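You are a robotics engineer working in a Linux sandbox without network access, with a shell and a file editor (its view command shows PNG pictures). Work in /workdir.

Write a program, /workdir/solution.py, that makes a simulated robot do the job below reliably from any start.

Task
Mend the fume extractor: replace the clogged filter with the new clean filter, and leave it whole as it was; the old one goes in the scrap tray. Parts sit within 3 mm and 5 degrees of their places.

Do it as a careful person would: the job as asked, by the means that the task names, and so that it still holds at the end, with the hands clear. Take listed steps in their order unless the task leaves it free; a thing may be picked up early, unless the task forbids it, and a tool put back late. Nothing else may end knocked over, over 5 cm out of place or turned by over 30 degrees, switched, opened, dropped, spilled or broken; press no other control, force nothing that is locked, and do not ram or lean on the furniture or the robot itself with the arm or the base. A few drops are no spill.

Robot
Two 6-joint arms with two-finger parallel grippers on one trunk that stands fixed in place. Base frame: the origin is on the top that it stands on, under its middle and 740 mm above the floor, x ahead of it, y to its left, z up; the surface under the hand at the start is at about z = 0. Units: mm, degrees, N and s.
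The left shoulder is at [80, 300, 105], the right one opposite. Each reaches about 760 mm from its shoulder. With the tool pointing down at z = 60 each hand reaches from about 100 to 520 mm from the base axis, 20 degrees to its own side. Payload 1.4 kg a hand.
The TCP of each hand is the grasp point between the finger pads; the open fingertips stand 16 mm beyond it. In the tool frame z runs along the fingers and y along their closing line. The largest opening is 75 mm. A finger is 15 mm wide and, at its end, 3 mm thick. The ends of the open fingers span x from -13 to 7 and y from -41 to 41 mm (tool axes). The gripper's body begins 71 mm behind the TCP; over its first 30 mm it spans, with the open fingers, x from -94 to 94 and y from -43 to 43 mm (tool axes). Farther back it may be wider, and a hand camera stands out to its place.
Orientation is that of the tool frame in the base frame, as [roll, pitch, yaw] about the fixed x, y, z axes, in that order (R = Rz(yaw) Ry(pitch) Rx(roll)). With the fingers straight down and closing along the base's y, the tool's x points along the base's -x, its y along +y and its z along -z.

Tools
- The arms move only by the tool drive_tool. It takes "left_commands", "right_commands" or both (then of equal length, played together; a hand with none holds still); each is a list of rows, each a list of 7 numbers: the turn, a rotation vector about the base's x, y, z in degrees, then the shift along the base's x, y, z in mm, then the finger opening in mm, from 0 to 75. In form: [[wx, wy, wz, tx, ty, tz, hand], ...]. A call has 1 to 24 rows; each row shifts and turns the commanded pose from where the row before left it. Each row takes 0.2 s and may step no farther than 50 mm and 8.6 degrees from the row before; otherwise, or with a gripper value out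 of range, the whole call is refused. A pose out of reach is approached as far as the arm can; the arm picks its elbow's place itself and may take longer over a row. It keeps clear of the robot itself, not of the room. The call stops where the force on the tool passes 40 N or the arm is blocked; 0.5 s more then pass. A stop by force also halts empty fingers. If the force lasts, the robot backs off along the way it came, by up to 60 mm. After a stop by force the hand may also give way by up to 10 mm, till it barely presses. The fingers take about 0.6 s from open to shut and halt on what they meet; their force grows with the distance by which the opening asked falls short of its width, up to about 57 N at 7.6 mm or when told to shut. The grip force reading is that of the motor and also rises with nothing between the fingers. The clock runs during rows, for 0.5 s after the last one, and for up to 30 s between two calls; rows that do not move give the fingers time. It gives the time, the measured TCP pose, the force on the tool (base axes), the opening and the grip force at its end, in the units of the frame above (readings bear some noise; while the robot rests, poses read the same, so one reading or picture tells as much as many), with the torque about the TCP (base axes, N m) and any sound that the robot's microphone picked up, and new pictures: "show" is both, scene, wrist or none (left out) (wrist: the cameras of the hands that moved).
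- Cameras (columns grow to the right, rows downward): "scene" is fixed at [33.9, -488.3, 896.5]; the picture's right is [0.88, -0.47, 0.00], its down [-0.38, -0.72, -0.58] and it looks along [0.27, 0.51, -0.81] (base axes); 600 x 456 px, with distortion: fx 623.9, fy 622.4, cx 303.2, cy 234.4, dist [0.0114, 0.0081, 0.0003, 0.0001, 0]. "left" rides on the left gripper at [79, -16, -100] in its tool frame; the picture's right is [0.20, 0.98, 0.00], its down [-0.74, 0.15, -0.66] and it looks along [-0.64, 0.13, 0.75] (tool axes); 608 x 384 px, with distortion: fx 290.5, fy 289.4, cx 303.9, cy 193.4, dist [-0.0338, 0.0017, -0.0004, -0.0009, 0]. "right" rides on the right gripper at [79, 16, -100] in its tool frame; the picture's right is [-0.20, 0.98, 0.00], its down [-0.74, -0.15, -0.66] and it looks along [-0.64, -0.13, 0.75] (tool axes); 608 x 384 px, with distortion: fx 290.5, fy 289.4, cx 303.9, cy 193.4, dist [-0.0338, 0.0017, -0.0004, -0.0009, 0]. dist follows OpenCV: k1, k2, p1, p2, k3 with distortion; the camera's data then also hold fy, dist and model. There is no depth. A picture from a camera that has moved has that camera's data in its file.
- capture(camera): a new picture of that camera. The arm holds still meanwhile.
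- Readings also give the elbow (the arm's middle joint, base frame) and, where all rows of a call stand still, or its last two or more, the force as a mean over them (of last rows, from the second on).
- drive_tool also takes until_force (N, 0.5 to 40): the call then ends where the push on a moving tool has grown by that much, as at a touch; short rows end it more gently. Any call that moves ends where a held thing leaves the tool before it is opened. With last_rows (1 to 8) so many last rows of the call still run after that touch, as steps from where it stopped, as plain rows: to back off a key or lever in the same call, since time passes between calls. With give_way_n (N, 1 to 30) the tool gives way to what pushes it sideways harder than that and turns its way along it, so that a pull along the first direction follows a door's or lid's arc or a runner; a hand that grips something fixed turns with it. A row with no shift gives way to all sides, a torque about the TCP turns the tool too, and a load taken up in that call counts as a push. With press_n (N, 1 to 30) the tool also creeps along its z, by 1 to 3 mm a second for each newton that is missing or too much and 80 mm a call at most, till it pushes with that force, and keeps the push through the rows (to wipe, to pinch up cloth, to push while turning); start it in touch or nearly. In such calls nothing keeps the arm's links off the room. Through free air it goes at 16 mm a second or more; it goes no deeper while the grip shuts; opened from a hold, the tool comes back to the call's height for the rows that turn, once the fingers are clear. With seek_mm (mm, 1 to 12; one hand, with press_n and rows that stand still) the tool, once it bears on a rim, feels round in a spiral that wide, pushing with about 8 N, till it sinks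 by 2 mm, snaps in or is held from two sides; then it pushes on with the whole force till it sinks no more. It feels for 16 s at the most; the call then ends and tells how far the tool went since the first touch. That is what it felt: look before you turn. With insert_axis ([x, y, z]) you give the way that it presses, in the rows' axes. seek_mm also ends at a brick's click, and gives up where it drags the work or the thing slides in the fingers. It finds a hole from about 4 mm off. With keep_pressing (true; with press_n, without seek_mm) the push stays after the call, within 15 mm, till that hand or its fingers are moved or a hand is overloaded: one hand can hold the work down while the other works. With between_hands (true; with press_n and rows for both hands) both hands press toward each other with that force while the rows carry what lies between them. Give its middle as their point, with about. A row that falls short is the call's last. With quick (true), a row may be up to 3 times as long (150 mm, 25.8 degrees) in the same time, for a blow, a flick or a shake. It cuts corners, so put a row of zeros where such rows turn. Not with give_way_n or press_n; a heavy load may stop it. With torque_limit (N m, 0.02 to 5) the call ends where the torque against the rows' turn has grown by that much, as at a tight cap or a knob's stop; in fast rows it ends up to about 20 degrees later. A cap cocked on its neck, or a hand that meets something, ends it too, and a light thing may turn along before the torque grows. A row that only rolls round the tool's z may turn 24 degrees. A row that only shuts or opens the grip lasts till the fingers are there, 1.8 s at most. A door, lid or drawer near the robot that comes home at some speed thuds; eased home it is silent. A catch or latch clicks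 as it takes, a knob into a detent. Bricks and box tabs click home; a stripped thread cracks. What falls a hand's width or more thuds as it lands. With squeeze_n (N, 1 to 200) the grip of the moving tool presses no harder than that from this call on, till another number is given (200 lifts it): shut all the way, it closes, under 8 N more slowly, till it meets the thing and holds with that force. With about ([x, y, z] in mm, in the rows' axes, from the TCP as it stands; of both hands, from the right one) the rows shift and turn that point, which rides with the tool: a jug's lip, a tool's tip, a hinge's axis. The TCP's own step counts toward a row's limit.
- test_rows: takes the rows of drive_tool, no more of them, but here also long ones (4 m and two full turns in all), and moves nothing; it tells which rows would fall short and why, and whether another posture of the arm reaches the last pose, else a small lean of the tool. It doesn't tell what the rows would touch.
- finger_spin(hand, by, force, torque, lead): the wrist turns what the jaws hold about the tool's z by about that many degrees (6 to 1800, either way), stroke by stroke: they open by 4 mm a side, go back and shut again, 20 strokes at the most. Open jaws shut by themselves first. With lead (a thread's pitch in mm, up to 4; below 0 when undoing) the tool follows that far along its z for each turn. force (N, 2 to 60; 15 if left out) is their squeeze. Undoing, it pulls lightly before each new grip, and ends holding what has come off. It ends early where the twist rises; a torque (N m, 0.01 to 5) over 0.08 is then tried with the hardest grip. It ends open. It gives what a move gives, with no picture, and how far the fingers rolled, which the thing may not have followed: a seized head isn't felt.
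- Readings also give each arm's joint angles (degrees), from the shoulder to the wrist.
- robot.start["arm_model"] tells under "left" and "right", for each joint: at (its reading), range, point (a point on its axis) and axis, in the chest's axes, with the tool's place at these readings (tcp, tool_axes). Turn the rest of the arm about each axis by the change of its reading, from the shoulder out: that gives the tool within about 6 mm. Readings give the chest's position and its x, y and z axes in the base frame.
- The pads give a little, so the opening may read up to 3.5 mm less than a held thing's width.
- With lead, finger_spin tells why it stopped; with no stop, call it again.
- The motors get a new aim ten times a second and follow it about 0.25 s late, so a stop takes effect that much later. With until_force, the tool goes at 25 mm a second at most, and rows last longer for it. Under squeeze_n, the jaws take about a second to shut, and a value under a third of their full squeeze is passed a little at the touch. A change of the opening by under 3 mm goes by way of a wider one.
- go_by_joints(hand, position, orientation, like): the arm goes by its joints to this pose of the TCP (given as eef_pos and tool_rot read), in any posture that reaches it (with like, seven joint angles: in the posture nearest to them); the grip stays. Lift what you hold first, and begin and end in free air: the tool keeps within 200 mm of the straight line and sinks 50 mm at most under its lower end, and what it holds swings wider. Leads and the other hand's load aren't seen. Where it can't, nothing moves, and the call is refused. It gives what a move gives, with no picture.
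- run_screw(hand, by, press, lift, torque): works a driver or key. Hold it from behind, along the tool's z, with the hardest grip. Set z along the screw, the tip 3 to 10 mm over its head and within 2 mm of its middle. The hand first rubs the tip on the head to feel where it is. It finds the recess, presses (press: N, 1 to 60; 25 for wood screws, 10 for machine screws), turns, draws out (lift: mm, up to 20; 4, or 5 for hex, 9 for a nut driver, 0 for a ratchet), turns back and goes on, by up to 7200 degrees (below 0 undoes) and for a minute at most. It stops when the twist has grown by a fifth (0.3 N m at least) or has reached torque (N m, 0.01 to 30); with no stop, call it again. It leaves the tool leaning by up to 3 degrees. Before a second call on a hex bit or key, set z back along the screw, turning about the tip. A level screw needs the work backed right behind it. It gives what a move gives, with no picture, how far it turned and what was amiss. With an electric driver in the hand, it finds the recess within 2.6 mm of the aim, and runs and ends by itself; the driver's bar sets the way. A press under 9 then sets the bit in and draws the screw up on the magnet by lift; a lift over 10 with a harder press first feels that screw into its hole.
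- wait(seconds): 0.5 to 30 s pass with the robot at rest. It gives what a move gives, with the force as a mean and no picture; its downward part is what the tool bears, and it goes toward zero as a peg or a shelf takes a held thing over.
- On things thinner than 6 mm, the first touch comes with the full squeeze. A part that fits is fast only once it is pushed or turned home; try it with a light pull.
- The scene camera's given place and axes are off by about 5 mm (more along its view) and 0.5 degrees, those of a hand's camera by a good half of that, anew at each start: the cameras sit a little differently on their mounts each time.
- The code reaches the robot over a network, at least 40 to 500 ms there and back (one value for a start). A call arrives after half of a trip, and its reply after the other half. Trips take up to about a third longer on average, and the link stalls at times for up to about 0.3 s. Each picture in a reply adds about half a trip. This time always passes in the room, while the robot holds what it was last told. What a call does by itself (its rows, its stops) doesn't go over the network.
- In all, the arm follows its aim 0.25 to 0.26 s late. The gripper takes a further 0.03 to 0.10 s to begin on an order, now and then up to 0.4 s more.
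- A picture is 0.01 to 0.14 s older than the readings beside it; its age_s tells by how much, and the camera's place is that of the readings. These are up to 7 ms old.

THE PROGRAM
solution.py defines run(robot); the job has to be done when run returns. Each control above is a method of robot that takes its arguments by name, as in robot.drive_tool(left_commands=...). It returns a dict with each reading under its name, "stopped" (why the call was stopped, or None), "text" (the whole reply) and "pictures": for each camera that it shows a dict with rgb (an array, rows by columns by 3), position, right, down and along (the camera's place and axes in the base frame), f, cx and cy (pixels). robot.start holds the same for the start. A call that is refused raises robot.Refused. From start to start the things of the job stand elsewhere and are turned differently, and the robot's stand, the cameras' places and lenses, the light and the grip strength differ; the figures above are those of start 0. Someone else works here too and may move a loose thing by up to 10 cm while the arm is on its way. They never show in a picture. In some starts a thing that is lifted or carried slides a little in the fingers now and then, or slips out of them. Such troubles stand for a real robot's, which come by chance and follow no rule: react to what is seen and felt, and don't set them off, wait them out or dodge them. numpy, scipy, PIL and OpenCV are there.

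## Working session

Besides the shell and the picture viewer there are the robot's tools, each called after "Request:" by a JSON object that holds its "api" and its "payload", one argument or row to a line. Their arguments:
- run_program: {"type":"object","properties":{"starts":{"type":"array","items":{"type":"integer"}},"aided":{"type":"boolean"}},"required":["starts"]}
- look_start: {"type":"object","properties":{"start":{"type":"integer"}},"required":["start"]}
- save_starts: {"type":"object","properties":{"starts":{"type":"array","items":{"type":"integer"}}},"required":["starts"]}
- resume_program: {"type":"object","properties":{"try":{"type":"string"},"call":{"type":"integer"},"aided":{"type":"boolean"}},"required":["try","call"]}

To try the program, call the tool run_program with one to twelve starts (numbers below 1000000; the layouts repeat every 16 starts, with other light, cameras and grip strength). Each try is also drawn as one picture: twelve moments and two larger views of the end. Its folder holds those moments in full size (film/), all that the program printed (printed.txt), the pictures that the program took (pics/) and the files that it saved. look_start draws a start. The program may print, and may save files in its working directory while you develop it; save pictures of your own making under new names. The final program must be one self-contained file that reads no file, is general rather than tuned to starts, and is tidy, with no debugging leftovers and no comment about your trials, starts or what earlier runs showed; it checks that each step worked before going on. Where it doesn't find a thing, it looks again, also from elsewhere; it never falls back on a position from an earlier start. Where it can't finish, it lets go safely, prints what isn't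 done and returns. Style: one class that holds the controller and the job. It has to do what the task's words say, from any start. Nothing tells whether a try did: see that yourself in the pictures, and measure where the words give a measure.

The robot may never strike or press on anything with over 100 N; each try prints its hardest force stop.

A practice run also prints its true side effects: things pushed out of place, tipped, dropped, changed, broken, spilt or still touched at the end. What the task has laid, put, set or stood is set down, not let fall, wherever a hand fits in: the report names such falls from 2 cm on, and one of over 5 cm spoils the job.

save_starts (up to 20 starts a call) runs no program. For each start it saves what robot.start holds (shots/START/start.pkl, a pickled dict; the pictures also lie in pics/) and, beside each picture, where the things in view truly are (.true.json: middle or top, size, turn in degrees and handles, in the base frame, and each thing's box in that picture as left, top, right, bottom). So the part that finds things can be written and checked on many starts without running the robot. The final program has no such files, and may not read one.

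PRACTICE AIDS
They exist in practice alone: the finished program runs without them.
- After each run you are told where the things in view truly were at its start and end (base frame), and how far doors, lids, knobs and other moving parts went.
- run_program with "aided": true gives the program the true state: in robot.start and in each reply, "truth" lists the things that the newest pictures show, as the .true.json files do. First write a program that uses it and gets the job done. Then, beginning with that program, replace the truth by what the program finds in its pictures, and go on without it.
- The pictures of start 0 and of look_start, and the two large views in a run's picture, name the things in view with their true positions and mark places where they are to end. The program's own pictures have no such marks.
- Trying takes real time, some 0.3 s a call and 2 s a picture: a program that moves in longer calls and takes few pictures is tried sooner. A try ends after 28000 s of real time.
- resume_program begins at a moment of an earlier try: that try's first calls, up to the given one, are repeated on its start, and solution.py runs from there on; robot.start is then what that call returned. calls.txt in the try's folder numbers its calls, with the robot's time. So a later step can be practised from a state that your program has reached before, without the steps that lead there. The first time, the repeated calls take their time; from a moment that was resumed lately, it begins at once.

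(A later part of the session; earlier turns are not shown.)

```bash
cd /workdir && cat build.sh && wc -l src/*.py && cat src/00_head.py src/10_geom.py src/15_kin.py
```

```text
#!/bin/bash
# build.sh [dev]
cd /workdir; python - "$1" <<'P'
import glob,sys
s='\n\n'.join(open(f).read().rstrip('\n')+'\n' for f in sorted(glob.glob('src/*.py')))
if sys.argv[1]=='dev': s+=open('dev_tail.py').read()
open('solution.py','w').write(s);compile(s,'solution.py','exec');print(len(s.split('\n')),'lines')
P
   10 src/00_head.py
   55 src/10_geom.py
  107 src/15_kin.py
  150 src/20_models.py
  255 src/30_vision.py
  635 src/40_job.py
 1212 total
from collections import Counter
from itertools import product
from types import SimpleNamespace

import cv2
import numpy as np
from numpy.linalg import inv, norm
from scipy import ndimage
from scipy.spatial.transform import Rotation

# ---------------------------------------------------------------- geometry

UP = np.array([0.0, 0.0, 1.0])


def rot(vector):
    """Rotation matrix of a rotation vector in degrees."""
    return Rotation.from_rotvec(np.asarray(vector, float), degrees=True).as_matrix()


def rotvec(matrix):
    return Rotation.from_matrix(matrix[..., :3, :3]).as_rotvec(degrees=True)


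def pose(position=(0, 0, 0), axes=np.eye(3)):
    """A 4x4 frame, or a stack of them."""
    frame = np.tile(np.eye(4), np.broadcast_shapes(np.shape(position)[:-1], np.shape(axes)[:-2]) + (1, 1))
    frame[..., :3, :3], frame[..., :3, 3] = axes, position
    return frame


def flat(position, yaw):
    return pose(position, rot(np.multiply.outer(yaw, UP)))


def raised(frame, height):
    return pose(UP * height) @ frame


def apply(frame, points):
    shift = frame[:3, 3] if frame.ndim == 2 else frame[..., None, :3, 3]
    return np.asarray(points, float) @ frame[..., :3, :3].swapaxes(-1, -2) + shift


def yaw_of(frame):
    return np.degrees(np.arctan2(frame[1, 0], frame[0, 0]))


def wrap(angle, period=360):
    return (angle + period / 2) % period - period / 2


def turned_like(frame, model, period):
    """Of the frames that look the same every `period` degrees, the one that lies most like the model."""
    return frame @ flat((0, 0, 0), period * round(wrap(yaw_of(model) - yaw_of(frame)) / period))


def unit(vectors):
    return vectors / np.maximum(norm(vectors, axis=-1, keepdims=True), 1e-9)


def corners(half, z=0.0):
    a, b = np.broadcast_to(half, 2)
    return np.array([(-a, -b, z), (a, -b, z), (a, b, z), (-a, b, z)], float)

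# ---------------------------------------------------------------- kinematics

JOINTS = [0, 1, 3, 4, 5, 6]
DOWN = np.diag([-1.0, 1.0, -1.0])
FINGERTIP = np.array([-1.8, 0.0, 16.0])
HAND_OUTLINE = np.array([(x, y, z) for x, width, z in (
    (-2, 20, 16), (5, 26, -7), (-30, 22, -7), (-39, 23, -17), (-48, 24, -27), (-66, 30, -47), (5, 43, -47),
    (-94, 45, -71), (0, 62, -60), (50, 30, -90), (96, 35, -82)) for y in (-width, 0, width)])


def make_chain(start, hand):
    model = start["arm_model"][hand]
    chest = pose(start["chest position"], Rotation.from_matrix(np.array(start["chest axes"]).T).as_matrix())
    tool = pose(model["tcp"], Rotation.from_matrix(np.array(model["tool_axes"]).T).as_matrix())
    limits = np.array(model["range"], float)[JOINTS]
    limits[2, 0] += 18  # keep the elbow from stretching out
    return SimpleNamespace(at=np.array(model["at"])[JOINTS], limits=limits, tool=chest @ tool,
                           point=apply(chest, model["point"])[JOINTS],
                           axis=unit(np.array(model["axis"])[JOINTS] @ chest[:3, :3].T))


def forward(chain, angles):
    """Tool frames for rows of joint angles, with each joint's axis and a point on it."""
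    frames = np.tile(np.eye(4), (len(angles), 1, 1))
    axes, points = [], []
    for k in range(6):
        axes.append(frames[:, :3, :3] @ chain.axis[k])
        points.append(frames[:, :3, :3] @ chain.point[k] + frames[:, :3, 3])
        turn = rot(np.outer(angles[:, k] - chain.at[k], chain.axis[k]))
        frames = frames @ pose(chain.point[k] - turn @ chain.point[k], turn)
    return frames @ chain.tool, np.stack(axes, 1), np.stack(points, 1)


def bearing(chain, frames):
    """The tool's azimuth round the arm's base, and its heading counted from that azimuth."""
    x, y = np.moveaxis(frames[..., :2, 3] - chain.point[0, :2], -1, 0)
    azimuth = np.degrees(np.arctan2(y, x))
    return azimuth, wrap(np.degrees(np.arctan2(-frames[..., 0, 1], frames[..., 1, 1])) - azimuth)


def inverse(chain, frames):
    """Joint angles for tool frames, and which of them were solved."""
    angles = np.tile(chain.at, (len(frames), 1))
    for k, turn in zip((0, 5), np.subtract(bearing(chain, frames), np.array(bearing(chain, chain.tool))[:, None])):
        angles[:, k] += turn * np.sign(chain.axis[k, 2])
    todo = np.arange(len(frames))
    for _ in range(14):
        now, axes, points = forward(chain, angles[todo])
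        error = np.hstack([frames[todo, :3, 3] - now[:, :3, 3],
                           rotvec(frames[todo, :3, :3] @ now[:, :3, :3].swapaxes(1, 2))])
        jacobian = np.concatenate([np.radians(np.cross(axes, now[:, None, :3, 3] - points)), axes], 2)
        damped = jacobian @ jacobian.swapaxes(1, 2) + 1e-3 * np.eye(6)
        step = np.linalg.solve(damped, jacobian @ error[..., None])[..., 0]
        angles[todo] += step * np.minimum(1, 25 / (np.abs(step).max(1, keepdims=True) + 1e-9))
        todo = todo[norm(error, axis=1) > 0.05]
        if not len(todo):
            break
    return angles, ~np.isin(np.arange(len(frames)), todo)


def joint_room(arm, frames):
    """Degrees left to the nearest joint stop at these true tool frames; negative if out of reach."""
    frames = np.asarray(frames)
    angles, solved = inverse(arm.chain, frames.reshape(-1, 4, 4))
    angles -= arm.offset
    room = np.minimum(angles - arm.chain.limits[:, 0], arm.chain.limits[:, 1] - angles).min(1)
    return np.where(solved, room, -90).reshape(frames.shape[:-2])


def with_offset(chain, frames, offset):
    """The tool frames that result when the joints stand off by `offset`."""
    frames = np.asarray(frames)
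    return forward(chain, inverse(chain, frames.reshape(-1, 4, 4))[0] + offset)[0].reshape(frames.shape)


def grip_on(part, turn, pitch, shift):
    """The tool's frame in the part's frame when the fingers hold the part's tab, `shift` off its middle."""
    axes = rot(UP * turn) @ rot((0, -pitch, 0)) @ DOWN
    tip = rot(UP * turn) @ (shift, 0, part.deck + part.grip_gap + 7 * abs(np.sin(np.radians(pitch))))
    return pose(tip - axes @ FINGERTIP, axes)


def leaned(arm, frames):
    """The tool frames, each leaning outward just as far as the arm needs to reach it."""
    outward = unit((frames[:, :3, 3] - arm.chain.point[0]) * (1, 1, 0))
    leans = np.arange(0, 41, 3)
    turns = rot((leans[:, None, None] * np.cross(outward, UP)).reshape(-1, 3)).reshape(len(leans), -1, 3, 3)
    options = pose(frames[:, :3, 3], turns @ frames[:, :3, :3])
    merit = np.minimum(joint_room(arm, options), 1.5) - 0.01 * leans[:, None]
    return options[merit.argmax(0), np.arange(len(frames))]


def way_between(chain, start, end):
    """Tool frames along a line that keeps off the arm's base; the wrist turns the way that is open to it."""
    ends = np.array([start, end])
    azimuths, headings = bearing(chain, ends)
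    yaws = azimuths + headings
    count = int(max(norm(end[:2, 3] - start[:2, 3]) / 22, abs(yaws[1] - yaws[0]) / 6)) + 2
    positions = np.linspace(start[:3, 3], end[:3, 3], count)
    outward = (positions - chain.point[0]) * (1, 1, 0)
    radii = norm(outward, axis=1)
    positions += unit(outward) * (min(185, radii[0], radii[-1]) - radii).clip(0)[:, None]
    yaw = bearing(chain, pose(positions))[0] + np.linspace(*headings, count)
    first, last = rot(np.outer(-yaws, UP)) @ ends[:, :3, :3]
    tilts = rot(np.linspace(np.zeros(3), rotvec(last @ first.T), count)) @ first
    return pose(positions, rot(np.outer(yaw, UP)) @ tilts)
```

```bash
cd /workdir && cat src/20_models.py src/30_vision.py
```

```text
# ---------------------------------------------------------------- shapes of the things
# A shape is a set of points on the edges of its faces. Each edge says in which colour
# channels its own face stands out from what lies beyond it.

CONTRASTS = ("light", "teal", "warm", "dark", "unteal", "cold")
ANY = " ".join(CONTRASTS)

# Colours as (light, teal, warm) against the wooden table top, each with its tolerance.
WOOD = ((-0.05, 0.01, 0), (0.65, 0.14, 0.105))
BLUE = ((-0.3, 0.33, -0.6), (0.5, 0.2, 0.11))
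TEAL = ((-0.4, 0.58, -0.45), (0.9, 0.3, 0.17))
RED = ((-0.6, -0.68, 0.28), (1.15, 0.4, 0.25))
BLACK = ((-0.8, 0.18, -0.25), (0.7, 0.13, 0.11))
GREY = ((-0.25, 0.16, -0.21), (0.95, 0.12, 0.1))
BROWN = ((-1.0, 0.01, -0.06), (0.75, 0.12, 0.1))


def edge(a, b, inward, normal, outline, crease="", step=6):
    """Points from a to b on a face; `crease` holds where the adjoining face is in view too."""
    a, b = np.asarray(a, float), np.asarray(b, float)
    length = norm(b - a)
    count = max(2, round(length / step))
    share = (np.arange(count)[:, None] + 0.5) / count
    flags = [name in names.split() for names in (outline, crease) for name in CONTRASTS]
    same = np.r_[(b - a) / length, inward, normal, flags]
    return np.hstack([a + share * (b - a), np.tile(same, (count, 1))])


def ring(half, z, outline, crease="", hole=False, step=6):
    """The four edges of a level face, or of a hole in it."""
    c = corners(half, z)
    return [edge(a, b, unit((a + b) * (1, 1, 0)) * (1 if hole else -1), UP, outline, crease, step)
            for a, b in zip(c, np.roll(c, -1, 0))]


def walls(half, low, high, outline, upright=True):
    """The lower and the upright edges of a block's four sides."""
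    c = corners(half, low)
    edges = []
    for a, b in zip(c, np.roll(c, -1, 0)):
        normal, along, rise = unit((a + b) * (1, 1, 0)), unit(b - a), UP * (high - low)
        edges.append(edge(a, b, UP, normal, outline))
        if upright:
            edges += [edge(a, a + rise, along, normal, outline), edge(b, b + rise, -along, normal, outline)]
    return edges


def strip(start, end, y, width, z, outline, crease):
    """The two long edges of a bar that runs along x."""
    return [edge((start, y + s * width / 2, z), (end, y + s * width / 2, z), (0, -s, 0), UP, outline, crease)
            for s in (-1, 1)]


def block(half, low, high):
    a, b = np.broadcast_to(half, 2)
    return [(-a, -b, low), (a, b, high)]


def hollow(outer, inner, low, high):
    return [[(-outer, -outer, low), (-inner, outer, high)], [(inner, -outer, low), (outer, outer, high)],
            [(-outer, -outer, low), (outer, -inner, high)], [(-outer, inner, low), (outer, outer, high)]]


def dots(half, z, count=6):
    """Points evenly along the sides of a level rectangle."""
    c = corners(half, z)
    return np.vstack([np.linspace(a, b, count, endpoint=False) for a, b in zip(c, np.roll(c, -1, 0))])


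def shape(name, edges, solids, half, deck, top, **more):
    """`deck` is the height of the broad upper face, `top` that of the highest point."""
    data = np.vstack(edges)
    return SimpleNamespace(
        name=name, edges=data, point=data[:, 0:3], along=data[:, 3:6], inward=data[:, 6:9], normal=data[:, 9:12],
        outline=data[:, 12:18] > 0, crease=data[:, 18:24] > 0, solids=np.array(solids, float).reshape(-1, 2, 3),
        half=half, deck=deck, top=top, **more)


def filter_shape(name, colour):
    edges = ring(50, 20, ANY, "light") + ring(46.1, 20, "light", "light", hole=True)
    edges += walls(50, 1.5, 20, ANY, upright=False) + ring((17.9, 5), 33.7, "light", "light")
    edges += strip(-46, -18, 0, 10, 20, "light", "light") + strip(18, 46, 0, 10, 20, "light", "light")
    return shape(name, edges, [block(50, 0, 20), block((17.9, 5), 20, 33.7)], 50, 20, 34,
                 colour=colour, inside=np.vstack([dots(43, 20), dots(25, 20, 3)]), outside=dots(63, 12),
                 tab=10, grip_gap=1.0, seat=50)


def grille_shape():
    edges = ring(60, 10, "dark unteal") + walls(60, 6.5, 10, "dark unteal", upright=False)
    edges += ring(47.4, 10, ANY, "light", hole=True) + strip(-47, 47, 0, 14, 10, ANY, "light")
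    for y in (-36, -26, -16, 16, 26, 36):
        edges += strip(-47, 47, y, 3.8, 10, ANY, "light")
    solids = hollow(60, 47.4, 6.5, 10) + [block((47, 7), 6.5, 10), block((20, 6), 10, 28)]
    return shape("grille", edges, solids, 60, 10, 28,
                 colour=BLACK, inside=np.vstack([dots(54, 10), dots((35, 1), 10, 3)]), outside=dots(70, 8),
                 tab=12, grip_gap=3.2, seat=86)


def housing_shape():
    edges = ring(68, 92, "teal", "teal light", step=4) + walls(68, 2, 92, "teal dark")
    edges += ring(52.8, 92, "light", "light", hole=True) + ring(50.7, 90.3, "light teal", "light teal", hole=True)
    return shape("extractor", edges, hollow(68, 52.8, 0, 92) + hollow(68, 50.7, 0, 90.3) + [block(68, 0, 50)],
                 68, 92, 92, colour=TEAL, inside=dots(64, 92, 8), outside=np.vstack([dots(82, 92), dots(35, 92, 3)]))


def tray_shape():
    edges = np.vstack(ring((84, 98.5), 28, "unteal") + walls((82, 97), 3, 28, "unteal", upright=False))
    straight = (np.abs(edges[:, 0]) < 69) | (np.abs(edges[:, 1]) < 84)
    return shape("scrap tray", edges[straight], [], (85, 100), 28, 28, colour=RED, floor=4,
                 inside=np.vstack([dots((76, 91), 24), dots(45, 15, 3)]), outside=dots((96, 111), 20))


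def fitted(part):
    """The part together with the housing that it sits in, in the part's frame."""
    lift = UP * part.seat
    edges = HOUSING.edges.copy()
    edges[:, :3] -= lift
    return shape(part.name, [part.edges, edges], np.vstack([part.solids, HOUSING.solids - lift]),
                 HOUSING.half, part.deck, max(part.top, HOUSING.top - part.seat),
                 colour=TEAL, inside=HOUSING.inside - lift, outside=HOUSING.outside - lift)


def finger_sections(opening, side):
    """Cross-sections of a finger from its tip up: outer, inner and far corner (tool frame)."""
    sections = np.array([[(5.2, 3, 16), (5.2, 0, 16), (-8.8, 0.4, 16)],
                         [(3.7, 8, -7.3), (3.7, 0, -7.3), (-29.8, 1.6, -7.3)],
                         [(4.6, 23.5, -47.3), (4.6, 0, -47.3), (-65.8, 3.7, -47.3)],
                         [(6, 25, -62), (6, 0, -62), (-66, 3.7, -62)]])
    return (sections + (0, opening / 2, 0)) * (1, side, 1)


def fingers_shape(opening):
    edges = []
    for side in (-1, 1):
        tip, knee, root, _ = finger_sections(opening, side)
        front, pad = (1, 0, 0), (0, -side, 0)
        for a, b, inward, normal in ((tip[0], knee[0], pad, front), (knee[0], root[0], pad, front),
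                                     (tip[0], tip[1], -UP, front), (tip[1], tip[2], -UP, pad),
                                     (tip[2], knee[2], front, pad), (knee[2], root[2], front, pad)):
            edges.append(edge(a, b, inward, normal, "dark", step=2.5))
    return shape("fingers", edges, [], 0, 0, 0)


HOUSING = housing_shape()
TRAY = tray_shape()
GRILLE = grille_shape()
CLEAN = filter_shape("clean filter", GREY)
CLOGGED = filter_shape("clogged filter", BROWN)
SHOULDER = SimpleNamespace(solids=np.array([block(48, 0, 145)], float))

# ---------------------------------------------------------------- pictures

NEUTRAL = 0.4  # the support at which an edge point speaks neither for nor against a pose
DOUBT = 0.6  # what a pose loses for lying one spread off the guess


def channels(rgb):
    """Lightness, tealness and warmth on a log scale, so that shade changes only the first."""
    r, g, b = np.moveaxis(np.log(rgb.astype(np.float32) + 15), -1, 0)
    return np.stack([(r + g + b) / 3, g - r - 1.3 * np.maximum(b - g - 0.15, 0), (r - b) / 2], -1)


def faint_slope(light):
    """The slope at which an edge counts half; it is lower in a blurred picture."""
    fine, coarse = (cv2.dilate(np.hypot(*np.gradient(image)), np.ones((5, 5)))
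                    for image in (light, cv2.GaussianBlur(light, (0, 0), 2.5)))
    strong = coarse > np.percentile(coarse, 90)
    return 0.035 * float(np.clip((np.median(fine[strong] / coarse[strong]) ** 2 - 1) / 8, 0.35, 1)) ** 0.75


def make_view(picture):
    axes = Rotation.from_matrix(np.array([picture["right"], picture["down"], picture["along"]]).T)
    rgb = np.asarray(picture["rgb"])
    image = channels(cv2.GaussianBlur(rgb.astype(np.float32), (0, 0), 0.6))
    return SimpleNamespace(
        frame=pose(picture["position"], axes.as_matrix()), rgb=rgb,
        focal=np.array([picture["f"], picture.get("fy", picture["f"])]),
        centre=np.array([picture["cx"], picture["cy"]]), dist=picture.get("dist", np.zeros(5)),
        image=image, faint=faint_slope(image[..., 0]),
        open=np.pad(np.ones(np.subtract(rgb.shape[:2], 6), np.uint8), 3))


def project(view, points):
    """Pixels of points given in the base frame."""
    local = (points - view.frame[:3, 3]) @ view.frame[:3, :3]
    depth = np.maximum(local[..., 2], 1)
    x, y = local[..., 0] / depth, local[..., 1] / depth
    r = np.minimum(x * x + y * y, 3)
    k1, k2, p1, p2, k3 = view.dist
    gain = 1 + r * (k1 + r * (k2 + r * k3))
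    bent = np.stack([x * gain + 2 * p1 * x * y + p2 * (r + 2 * x * x),
                     y * gain + 2 * p2 * x * y + p1 * (r + 2 * y * y)], -1)
    return bent * view.focal + view.centre


def sample(image, pixels):
    grid = np.clip(pixels, -1e4, 1e4).astype(np.float32).reshape(len(pixels), -1, 2)
    values = cv2.remap(image, grid, None, cv2.INTER_LINEAR, borderMode=cv2.BORDER_REPLICATE)
    return values.reshape(pixels.shape[:-1] + image.shape[2:])


def mask_out(view, points, margin=3):
    """Shut out the part of the picture that these points span."""
    hull = cv2.convexHull(np.rint(project(view, points).clip(-5e3, 5e3)).astype(np.int32))
    cv2.fillConvexPoly(view.open, hull, 0)
    cv2.polylines(view.open, [hull], True, 0, 2 * margin)


def mask_hand(view, tool, opening):
    mask_out(view, apply(tool, [(6, y, z) for y in (-62, 62) for z in (-60, -95)]))
    for side in (-1, 1):
        sections = finger_sections(opening, side)
        for pair in zip(sections, sections[1:]):
            mask_out(view, apply(tool, np.vstack(pair)))


def mask_arm(view, joints, tool):
    """Shut out an arm that stands in the picture, from its joints and its tool."""
    ball = 48 * unit(np.vstack([np.eye(3), -np.eye(3), corners(1, 1), corners(1, -1)]))
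    shoulder, elbow, wrist = joints[1:4]
    forearm = unit(wrist - elbow)
    kink = elbow + 55 * forearm + 50 * unit(np.cross(np.cross(forearm, elbow - shoulder), forearm))
    chain = np.vstack([joints[:3], kink, joints[3:], apply(tool, (0, 0, -75))])
    for a, b in zip(chain, chain[1:]):
        mask_out(view, np.vstack([a + ball, b + ball]), 1)
    mask_out(view, apply(tool, np.vstack([corners((12, 44), 16), corners((40, 55), -75) - (40, 0, 0)])), 1)
    mask_out(view, apply(tool, np.vstack([corners(12, -100), corners(18, -100) + (82, 0, 0)])), 1)


def without(view, part, frame):
    """The same view with a part shut out."""
    rest = SimpleNamespace(**{**vars(view), "open": view.open.copy()})
    low = part.solids[:, 0, 2].min()
    mask_out(rest, apply(frame, np.vstack([corners(part.half, low), corners(part.half, part.deck)])), 1)
    return rest


def hidden(points, eye, thing, frame):
    """Which points the thing at `frame` hides from the eye."""
    back = inv(frame)
    start = apply(back, points)[:, None]
    ray = apply(back, eye) - start
    ray[np.abs(ray) < 1e-6] = 1e-6
    a, b = (thing.solids[:, 0] + 0.2 - start) / ray, (thing.solids[:, 1] - 0.2 - start) / ray
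    return (np.maximum(np.minimum(a, b).max(2), 0) < np.maximum(a, b).min(2)).any(1)


def edge_points(view, thing, frame, covers=(), masked_too=False):
    """The thing's edge points in sight: pixels, directions, contrasts and their motion per pose change."""
    eye, axes = view.frame[:3, 3], frame[:3, :3].T
    points = apply(frame, thing.point)
    sight = unit(eye - points)
    inward = thing.inward @ axes
    contrast = np.where(((sight * inward).sum(1) < -0.12)[:, None], thing.crease, thing.outline)
    keep = ((sight * (thing.normal @ axes)).sum(1) > 0.12) & contrast.any(1)
    pixel = project(view, points)
    keep &= (np.abs(pixel / view.centre - 1) < 1.15).all(1) if masked_too else sample(view.open, pixel) > 0
    for other, place in [(thing, frame), *covers]:
        keep[keep] = ~hidden(points[keep], eye, other, place)
    points, inward, pixel = points[keep], inward[keep], pixel[keep]
    along = unit(project(view, points + thing.along[keep] @ axes) - pixel)
    across = along[:, ::-1] * (1, -1)
    across *= np.sign(((project(view, points + inward) - pixel) * across).sum(1))[:, None]
    shift = np.stack([((project(view, points + e) - pixel) * across).sum(1) for e in np.eye(3)], 1)
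    turn = np.radians(np.cross(points - apply(frame, UP * thing.deck), shift))
    return SimpleNamespace(pixel=pixel, along=along, across=across, contrast=contrast[keep],
                           motion=np.hstack([shift, turn]))


def responses(view, edges, reach):
    """In half-pixel steps across each edge point: edge strength from 0 to 1, slope, and what is in sight."""
    steps = np.arange(-2 * reach - 1, 2 * reach + 2) / 2
    line = edges.pixel[:, None] + steps[:, None] * edges.across[:, None]
    profile = sum(sample(view.image, line + k * edges.along[:, None]) for k in (-2, -1, 0, 1, 2)) / 5
    slope = profile[:, 2:] - profile[:, :-2]
    slope = (np.concatenate([slope, -slope], 2).clip(0) * edges.contrast[:, None]).max(2)
    seen = sample(view.open, line[:, 1:-1]) > 0
    peak = slope >= ndimage.maximum_filter1d(slope, 3, axis=1)
    return seen * peak * slope ** 2 / (slope ** 2 + view.faint ** 2), slope, seen


def nudged(thing, frame, change):
    """The frame after a shift and a turn about the middle of the thing's deck."""
    pivot = apply(frame, UP * thing.deck)
    return pose(pivot + change[:3], rot(change[3:])) @ pose(-pivot) @ frame


def change_between(thing, start, end):
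    deck = UP * thing.deck
    return np.r_[apply(end, deck) - apply(start, deck), rotvec(end @ inv(start))]


def spread_out(strength, width):
    """Let each edge also count, more weakly, up to `width` pixels away."""
    offsets = np.arange(-2 * width, 2 * width + 1) / (2 * width + 1)
    return ndimage.grey_dilation(strength, structure=-offsets[None] ** 2, mode="constant")


def rough_fits(view, thing, guess, spread, covers, count=5):
    """The most promising poses from a random search that narrows down round the guess."""
    edges = edge_points(view, thing, guess, covers, masked_too=True)
    if len(edges.pixel) < 12:
        return []
    reach = int(np.clip(2.5 * np.median(norm(edges.motion * spread, axis=1)), 4, 70))
    strength, _, seen = responses(view, edges, reach)
    random = np.random.default_rng(0)
    per_pixel = np.minimum(1 / np.sqrt((edges.motion ** 2).mean(0) + 1e-6), spread / 2)
    rows = np.arange(len(strength))
    trials = random.normal(size=(5000, 6)) * spread
    for width in (max(reach // 8, 3), 3, 2):
        cells = np.rint(2 * (trials @ edges.motion.T + reach)).astype(int).clip(0, 4 * reach)
        gain = np.maximum(spread_out(strength, width), ~seen * NEUTRAL)
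        scores = gain[rows, cells].sum(1) - DOUBT * ((trials / spread) ** 2).sum(1)
        ranked, leaders = trials[np.argsort(-scores)[:600]], []
        while len(ranked) and len(leaders) < 20:
            leaders.append(ranked[0])
            ranked = ranked[np.sqrt((((ranked - ranked[0]) @ edges.motion.T) ** 2).mean(1)) > width * 0.7]
        trials = np.repeat(leaders, 150, 0)
        trials += random.normal(size=trials.shape) * per_pixel * width * 0.4 * random.random((len(trials), 1)) ** 0.3
    return [nudged(thing, guess, change) for change in leaders[:count]]


def polish(view, thing, frame, guess, spread, covers):
    """Least squares on the nearest edges; returns the pose with its support and score."""
    for reach in (4, 3, 2, 2):
        edges = edge_points(view, thing, frame, covers)
        if len(edges.pixel) < 12:
            return None
        strength, slope, _ = responses(view, edges, reach)
        steps = np.arange(-2 * reach, 2 * reach + 1) / 2
        rows = np.arange(len(slope))
        best = (strength * np.exp(-(steps / reach) ** 2))[:, 1:-1].argmax(1) + 1
        a, b, c = (slope[rows, best + k] for k in (-1, 0, 1))
        offset = steps[best] + (0.25 * (a - c) / np.minimum(a - 2 * b + c, -1e-6)).clip(-0.3, 0.3)
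        prior, drift = np.diag(1 / spread ** 2), change_between(thing, guess, frame)
        change = np.zeros(6)
        for _ in range(5):
            support = strength[rows, best] / (1 + ((offset - edges.motion @ change) / (0.5 * reach)) ** 2) ** 2
            weighted = edges.motion.T * support * 0.5
            change = np.linalg.solve(weighted @ edges.motion + prior, weighted @ offset - prior @ drift)
        frame = nudged(thing, frame, change)
    excess = ((change_between(thing, guess, frame) / spread) ** 2).sum()
    return SimpleNamespace(frame=frame, support=support.mean(), score=(support - NEUTRAL).sum() - DOUBT * excess)


def fit(view, thing, guess, spread, covers=()):
    """The best pose near the guess; `spread` is its doubt in mm along and degrees about x, y, z."""
    spread = np.asarray(spread, float)
    return best_of(polish(view, thing, start, guess, spread, covers)
                   for start in [guess, *rough_fits(view, thing, guess, spread, covers)])


TABLE_DEPTH = 500  # the leaflet, with its drawings of the same things, stands farther back
TABLE = np.stack(np.meshgrid(np.arange(0, 600, 5.0), np.arange(-500, 500, 5.0), [0.0], indexing="ij"), -1)[:, :, 0]


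def wood_colour(view):
    """The table top's colour in this picture."""
    pixels = project(view, TABLE[20:95:2, 15:-15:2])
    light, teal, warm = colours = sample(view.image, pixels)[sample(view.open, pixels) > 0].T
    wooden = (light > 4.2) & (np.abs(teal + 0.22) < 0.17) & (np.abs(warm - 0.3) < 0.17)
    return np.median(colours[:, wooden], 1) if wooden.sum() > 50 else np.array([4.9, -0.2, 0.26])


def likeness(view, colour):
    """For each pixel, how like this colour it is, from 0 to 1."""
    middle, tolerance = colour
    distance = (((view.image - wood_colour(view) - middle) / tolerance) ** 2).sum(-1)
    return (view.open / (1 + distance ** 3)).astype(np.float32)


def search(view, thing, height, spread, covers=()):
    """Look all over the table for a thing that stands at about this height."""
    match = likeness(view, thing.colour)

    def patch_score(frames):
        inside, outside = (sample(match, project(view, apply(frames, points))).mean(-1)
                           for points in (thing.inside, thing.outside))
        return inside - outside

    cells = TABLE[4:102:2, 6:-6:2].reshape(-1, 3) + UP * height
    cells = cells[np.argsort(-patch_score(pose(cells)))[:250]]
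    frames = flat(cells[:, None], np.arange(0, 180, 10.0)).reshape(-1, 4, 4)
    scores = patch_score(frames)
    fits = []
    for _ in range(4):
        best = scores.argmax()
        if scores[best] < 0.15:
            break
        fits += [fit(view, thing, frames[best] @ flat((0, 0, 0), turn), spread, covers) for turn in (0, 90)]
        scores[norm(frames[:, :3, 3] - frames[best, :3, 3], axis=1) < 25] = 0
    return best_of(found for found in fits if found and found.support > 0.53 and found.score > 12
                   and found.frame[0, 3] < TABLE_DEPTH and coloured(view, thing, found.frame, match))


def coloured(view, thing, frame, match):
    pixels = project(view, apply(frame, thing.inside))
    return sample(match, pixels).sum() > 0.3 * max(sample(view.open, pixels).sum(), 4)


def best_of(fits):
    """The best of the fits that can be trusted, if there is one."""
    trusted = [found for found in fits if found and found.support > 0.47 and found.score > 6]
    return max(trusted, key=lambda found: found.score, default=None)
```

```bash
cd /workdir && sed -n 1,330p src/40_job.py
```

```text
# ---------------------------------------------------------------- the job

# Grips on a tab: how far the hand leans along it, and how far off its middle the fingers stand.
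GRIPS = ((0, 0), (8, 0), (-8, 0), (16, 0), (-16, 0), (24, 0), (-24, 0), (-30, 11))
OPENING = 30  # the fingertips then stand over two of the grille's bars and cannot slip between them
AMPLE = 10  # degrees of joint room beyond which a posture gets no better
DETOUR = 5  # what setting a part down on the way costs, in the same measure
TIGHT, UNFIT = -25, -100  # for a posture with little room, and for one with none
TRUNK = 50  # radius of the foot of the robot's trunk
ARM_BASE = 61  # radius of an arm's base and shoulder
JOINT_DOUBT = np.array([0.5, 0.7, 1.0, 2.2, 2.2, 1.0])

# How far a thing may lie from where it is expected: mm along and degrees about x, y, z.
IN_SCENE = (8, 8, 2, 0.5, 0.5, 6)
FIRST_SIGHT = (10, 10, 6, 2.5, 2.5, 5)
SHIFTED = (22, 22, 6, 2.5, 2.5, 5)
FOLLOWED = (2.5, 2.5, 2.5, 1, 1, 1.5)
FALLEN = (14, 14, 10, 9, 9, 10)

# Where the left hand rests and where it looks from, as x, y, z and yaw; mirrored for the right.
REST = (245, 340, 165, 0)
LOOKOUTS = ((240, 170, 195, -30), (370, 230, 195, -15), (240, 190, 195, -110), (330, 90, 195, -55))


class FilterChange:
    """Drives both arms by what the cameras show, and changes the extractor's filter.

    Frames are kept in the base frame as the things truly stand. Each arm learns how far
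    its joint readings are off, and the last millimetres go by its own camera.
    A step that fails raises RuntimeError and is tried again from a fresh look.
    """

    def __init__(self, robot):
        self.robot = robot
        self.reply = robot.start
        self.arms = [self.make_arm(hand, side) for hand, side in (("left", 1), ("right", -1))]
        self.place = {}
        self.lost = {thing.name for thing in (HOUSING, TRAY, CLEAN)}
        self.seated = [CLOGGED, GRILLE]
        self.scene_shift = np.zeros(3)
        self.housing_in_scene = None
        self.bare = {colour: np.zeros(TABLE.shape[:2], bool) for colour in (WOOD, BLUE)}
        self.unseen = (TABLE[..., 0] < TABLE_DEPTH - 40) & (np.abs(TABLE[..., 1]) < 420)
        self.bad_spots = []
        self.attempts = Counter()
        self.latched = True

    def make_arm(self, hand, side):
        arm = SimpleNamespace(hand=hand, side=side, chain=make_chain(self.reply, hand), offset=np.zeros(6),
                              doubt=np.diag(JOINT_DOUBT ** 2), opening=min(self.reply[hand + "_opening"], 75),
                              load=None, held=None, resting=False)
        view, tool = make_view(self.reply["pictures"][hand]), self.reading(arm)
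        fingers = fit(view, fingers_shape(arm.opening), tool, (3, 3, 3, 0.3, 0.3, 0.3))
        arm.camera = inv(fingers.frame if fingers else tool) @ view.frame
        return arm

    # ---- moving

    def reading(self, arm):
        axes = Rotation.from_euler("xyz", self.reply[arm.hand + "_tool_rot"], degrees=True)
        return pose(self.reply[arm.hand + "_eef_pos"], axes.as_matrix())

    def tool(self, arm):
        return with_offset(arm.chain, self.reading(arm), arm.offset)

    def drive(self, arm, path, stride=30, **options):
        """Move the tool through these frames, from where it is read to be; tells whether it was stopped."""
        rows, now = [], self.reading(arm)
        for aim in with_offset(arm.chain, path, -arm.offset):
            step = np.r_[rotvec(aim @ inv(now)), aim[:3, 3] - now[:3, 3]]
            count = int(max(norm(step[:3]) / 7, norm(step[3:]) / stride)) + 1
            rows += [[*(step / count).tolist(), arm.opening]] * count
            now = aim
        return self.send(arm, rows + [[0] * 6 + [arm.opening]] * 2, **options)

    def send(self, arm, rows, **options):
        arm.resting = False
        for first in range(0, len(rows), 24):
            self.reply = self.robot.drive_tool(**{arm.hand + "_commands": rows[first:first + 24]}, **options)
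            heard = self.reply.get("heard") or ""  # the grille's catch snaps as it takes and pops as it lets go
            self.latched = (self.latched or "snap" in heard) and "pop" not in heard
            if arm.load and self.reply[arm.hand + "_opening"] < arm.load.tab - 5:
                part, arm.load = arm.load, None
                self.place[part.name] = self.tool(arm) @ arm.held
                self.lost.add(part.name)
                raise RuntimeError(f"the {part.name} slipped out of the fingers")
            if self.reply["stopped"]:
                return True
        return False

    def set_fingers(self, arm, opening):
        arm.opening = opening
        self.send(arm, [[0] * 6 + [opening]] * 4)

    def rise(self, arm, height):
        self.drive(arm, leaned(arm, np.array([raised(self.tool(arm), h) for h in (height / 2, height)])), stride=14)

    def headroom(self, arm, path):
        """How much higher each frame of the path has to be for the hand and its load to pass over all."""
        body = HAND_OUTLINE
        if arm.load:
            body = np.vstack([body, apply(arm.held, dots(arm.load.half, 0, 4))])
        points = apply(path, body)
        floor = np.full(points.shape[:2], 55.0 if arm.load and HOUSING.name not in self.lost else 130.0)
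        for thing in (HOUSING, GRILLE, CLOGGED, CLEAN):
            if thing.name in self.place and thing is not arm.load:
                frame = self.place[thing.name]
                top = apply(frame, np.vstack([corners(thing.half, thing.deck), UP * thing.top]))[:, 2].max()
                over = np.abs(apply(inv(flat(frame[:3, 3], yaw_of(frame))), points)[..., :2]).max(-1) < thing.half + 30
                floor[over] = np.maximum(floor[over], top + 17)
        return (floor - points[..., 2]).max(1)

    def travel(self, arm, end):
        """Go up, across and down to a tool frame, with the other arm out of the way."""
        upright = way_between(arm.chain, self.tool(arm), end)
        apart = np.abs(np.subtract.outer(*[np.arange(len(upright))] * 2))
        for _ in range(3):
            needed = upright[:, 2, 3] + self.headroom(arm, leaned(arm, upright)).clip(0)
            upright[:, 2, 3] = (needed - 22 * (apart - 1).clip(0)).max(1)
        if self.drive(arm, leaned(arm, np.array([*upright, end]))):
            raise RuntimeError(f"the {arm.hand} arm was stopped on its way")

    def go_to_post(self, arm, post):
        x, y, z, yaw = post
        self.travel(arm, flat((x, y * arm.side, z), yaw * arm.side) @ pose(axes=DOWN))
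        arm.resting = post == REST

    def rest(self, but=None):
        for arm in self.arms:
            if arm is not but and not arm.resting:
                self.go_to_post(arm, REST)

    # ---- seeing

    def capture(self, camera):
        return make_view(self.robot.capture(camera=camera)["pictures"][camera])

    def hand_view(self, arm):
        """A new picture from the hand's camera; brings the held part's place up to date and shuts it out."""
        view, tool = self.capture(arm.hand), self.tool(arm)
        view.frame = tool @ arm.camera
        mask_hand(view, tool, self.reply[arm.hand + "_opening"])
        if not arm.load:
            return view
        found = best_of(fit(view, arm.load, tool @ arm.held, spread, self.covers(arm.load))
                        for spread in ((1.5,) * 6, (5, 5, 8, 5, 5, 2)))
        if found:
            arm.held = inv(tool) @ found.frame
        return view if self.sunk(arm.load, tool @ arm.held) else without(view, arm.load, tool @ arm.held)

    def covers(self, thing):
        """What may hide some of a thing: the arms' shoulders and the housing."""
        covers = [(SHOULDER, pose(arm.chain.point[0] * (1, 1, 0))) for arm in self.arms]
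        if self.whole(thing) is not HOUSING and HOUSING.name in self.place:
            covers.append((HOUSING, self.place[HOUSING.name]))
        return covers

    def sunk(self, part, frame):
        """Whether a part at this frame lies down in the housing."""
        offset = frame[:3, 3] - self.place[HOUSING.name][:3, 3]
        return norm(offset[:2]) < 20 and offset[2] + part.deck < HOUSING.top

    def lies_flat(self, part):
        return apply(self.place[part.name], corners(part.half))[:, 2].max() < 16

    def over(self, part, thing, margin=0):
        """Whether a part's middle lies over a thing, or within the margin round it."""
        offset = (inv(self.level(thing)) @ self.place[part.name])[:2, 3]
        return (np.abs(offset) - margin < thing.half).all()

    def borne(self, part, frame):
        """Whether a part could lie at this frame: down on the table, or on the housing."""
        lowest = apply(frame, corners(part.half))[:, 2].min()
        return lowest < 35 or norm(frame[:2, 3] - self.place[HOUSING.name][:2, 3]) < 90

    def scene_view(self):
        """A new picture from the fixed camera, with the robot shut out; notes where table and board are bare."""
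        view = self.capture("scene")
        view.frame = pose(self.scene_shift) @ view.frame
        for arm in self.arms:
            tool = self.tool(arm)
            mask_arm(view, forward(arm.chain, inverse(arm.chain, tool[None])[0])[2][0], tool)
            if arm.load:
                view = without(view, arm.load, tool @ arm.held)
        mask_out(view, np.vstack([corners(18, 70), corners(18, 0.7 * view.frame[2, 3])]))
        pixels = project(view, TABLE + self.scene_shift)
        hid = sample(cv2.erode(view.open, np.ones((27, 27))), pixels) == 0
        for colour, bare in self.bare.items():
            self.bare[colour] = bare & hid | (sample(likeness(view, colour), pixels) > 0.25)
        self.unseen &= hid & ~self.bare[WOOD] & ~self.bare[BLUE]
        return view

    def whole(self, thing):
        """The housing for a part that sits in it, else the thing itself."""
        return HOUSING if any(thing is part for part in self.seated) else thing

    def look_of(self, thing):
        """The shape that a thing shows at present, and how high that shape's frame lies over the thing's."""
        if self.seated and self.whole(thing) is HOUSING:
            top = self.seated[-1]
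            return fitted(top), top.seat - (0 if thing is HOUSING else thing.seat)
        return thing, 0

    def note(self, thing, frame):
        """Keep a thing's place; the housing and the parts that sit in it go together."""
        if self.whole(thing) is not thing:
            thing, frame = HOUSING, frame @ pose(-UP * thing.seat)
        if thing.name in self.place:
            period = 90 if thing is HOUSING and self.whole(GRILLE) is GRILLE else 180
            frame = turned_like(frame, self.place[thing.name], period)
        self.place[thing.name] = frame
        self.lost.discard(thing.name)
        if thing is HOUSING:
            self.place.update({part.name: frame @ pose(UP * part.seat) for part in self.seated})

    def spot(self, view, thing, spread):
        """Search a whole picture for a thing."""
        look, lift = self.look_of(thing)
        covers = self.covers(thing)
        if spread is FALLEN:
            fits = [search(view, look, height, spread, covers) for height in (8, 50, 88)]
            return best_of(found for found in fits if found and self.borne(thing, found.frame))
        found = search(view, look, lift if thing is HOUSING or thing is TRAY else 3, spread, covers)
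        if found:
            found.frame = found.frame @ pose(-UP * lift)
        return found

    def find(self, *things):
        """Look for those of the things whose place is not known, from ever more viewpoints."""
        tour = [(None, None), (None, REST)] + [(arm, post) for post in LOOKOUTS for arm in self.arms]
        for mover, post in tour:
            missing = [thing for thing in things if thing.name in self.lost]
            if not missing:
                return
            if post:
                self.rest(but=mover)
            if mover:
                self.go_to_post(mover, post)
            scene, close = self.scene_view(), [self.hand_view(arm) for arm in ([mover] if mover else self.arms)]
            for thing in missing:
                found = self.spot(scene, thing, IN_SCENE)
                if found and thing is HOUSING:
                    self.housing_in_scene = found.frame
                found = found or best_of(self.spot(view, thing, FIRST_SIGHT) for view in close)
                if not found and thing.name in self.place and thing is not HOUSING and thing is not TRAY:
                    found = best_of(self.spot(view, thing, FALLEN) for view in (scene, *close))
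                if found:
                    self.note(thing, found.frame)
        for thing in things:
            if thing.name in self.lost:
                raise RuntimeError(f"the {thing.name} is nowhere to be seen")

    def follow(self, view, thing, spread=FOLLOWED):
        """Find a thing near its known place in a hand's picture."""
        look, lift = self.look_of(thing)
        found = fit(view, look, self.place[thing.name] @ pose(UP * lift), spread, self.covers(thing))
        if found:
            found.frame = found.frame @ pose(-UP * lift)
        return found

    def confirm(self, thing, found):
        if not found:
            self.lost.add(self.whole(thing).name)
            raise RuntimeError(f"the {self.whole(thing).name} is not where it was")
        self.note(thing, found.frame)

    def sight(self, arm, thing):
        """Bring a thing's place up to date by the hand's camera."""
        self.confirm(thing, self.follow(self.hand_view(arm), thing))

    def calibrate(self, arm, thing, height):
        """A thing that stands level at a known height shows how far the arm's joints are off."""
        before, frame = self.tool(arm), self.place[thing.name]
        _, (axes,), (points,) = forward(arm.chain, inverse(arm.chain, before[None])[0])
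        middle = apply(frame, UP * thing.deck)
        effect = np.vstack([np.radians(np.cross(axes, middle - points))[:, 2], axes[:, 0], axes[:, 1]])
        miss = np.r_[height + thing.deck - middle[2], np.degrees(np.cross(frame[:3, 2], UP))[:2]]
        arm.doubt += np.diag((0.15 * JOINT_DOUBT) ** 2)
        weight = inv(effect @ arm.doubt @ effect.T + np.diag([2.0 if thing is HOUSING else 3.5, 0.4, 0.4]) ** 2)
        if miss @ weight @ miss < 12:
            gain = arm.doubt @ effect.T @ weight
            arm.offset += gain @ miss
            arm.doubt -= gain @ effect @ arm.doubt
            self.note(thing, self.tool(arm) @ inv(before) @ frame)

    # ---- planning

    def holds(self, part):
        """The ways of holding a part by its tab; one that has failed more than once costs more."""
        holds = []
        for arm, turn, (pitch, shift) in product(self.arms, (0, 180), GRIPS):
            key = (arm.hand, turn, pitch)
            holds.append(SimpleNamespace(arm=arm, turn=turn, key=key, grip=grip_on(part, turn, pitch, shift), need=3.5,
                                         cost=0.25 * abs(pitch) + 4 * max(self.attempts[key] - 1, 0)))
        return holds

    def present_hold(self, arm):
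        return SimpleNamespace(arm=arm, grip=inv(arm.held), cost=0, need=0.5)

    def ease(self, hold, frames):
        """How well a hold serves at each of these frames of the part; far below zero where it does not."""
        tools = frames @ hold.grip
        room = joint_room(hold.arm, tools)
        high = frames[:, 2, 3] > 40
        if high.any():
            over_rim = pose(np.outer((HOUSING.top + 6 - frames[high, 2, 3]).clip(0), UP)) @ tools[high]
            room[high] = np.minimum(room[high], 1.5 * joint_room(hold.arm, over_rim))
        points = apply(inv(self.place[HOUSING.name]) @ tools, HAND_OUTLINE)
        across, above = np.abs(points[..., :2]).max(-1), points[..., 2] - HOUSING.top
        gap = np.maximum(np.abs(across - 59.5) - 8.5, above).min(-1)
        for middle, radius in ((np.zeros(3), TRUNK), (hold.arm.chain.point[0], ARM_BASE)):
            gap = np.minimum(gap, norm((apply(tools, HAND_OUTLINE) - middle)[..., :2], axis=-1).min(-1) - radius)
        room = np.minimum(room, (gap - 2) * np.where(high, 2, 0.35))
        return np.minimum(room, AMPLE) - hold.cost + TIGHT * (room < hold.need) + UNFIT * (room < 0.5)

    def goals(self, part, target):
        """The frames in which a part may end in the housing or in the tray, each with its merit."""
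        if target is TRAY:
            shifts = np.array([(x, y, TRAY.floor) for x in (-10, 0, 10) for y in (-22, 0, 22)])
            frames = flat(shifts[:, None], np.arange(0, 360, 90)).reshape(-1, 4, 4)
            return self.level(TRAY) @ frames, -0.1 * norm(frames[:, :2, 3], axis=1)
        return self.level(HOUSING) @ flat(UP * part.seat, np.array([0, 180])), np.array([0, -2 * (part is GRILLE)])

    def level(self, thing):
        frame = self.place[thing.name]
        return flat(apply(frame, UP * thing.deck) * (1, 1, 0), yaw_of(frame))

    def free_spots(self, part):
        """Frames in which a part would lie on the bare table or board, each with its merit."""
        table = TABLE + self.scene_shift
```

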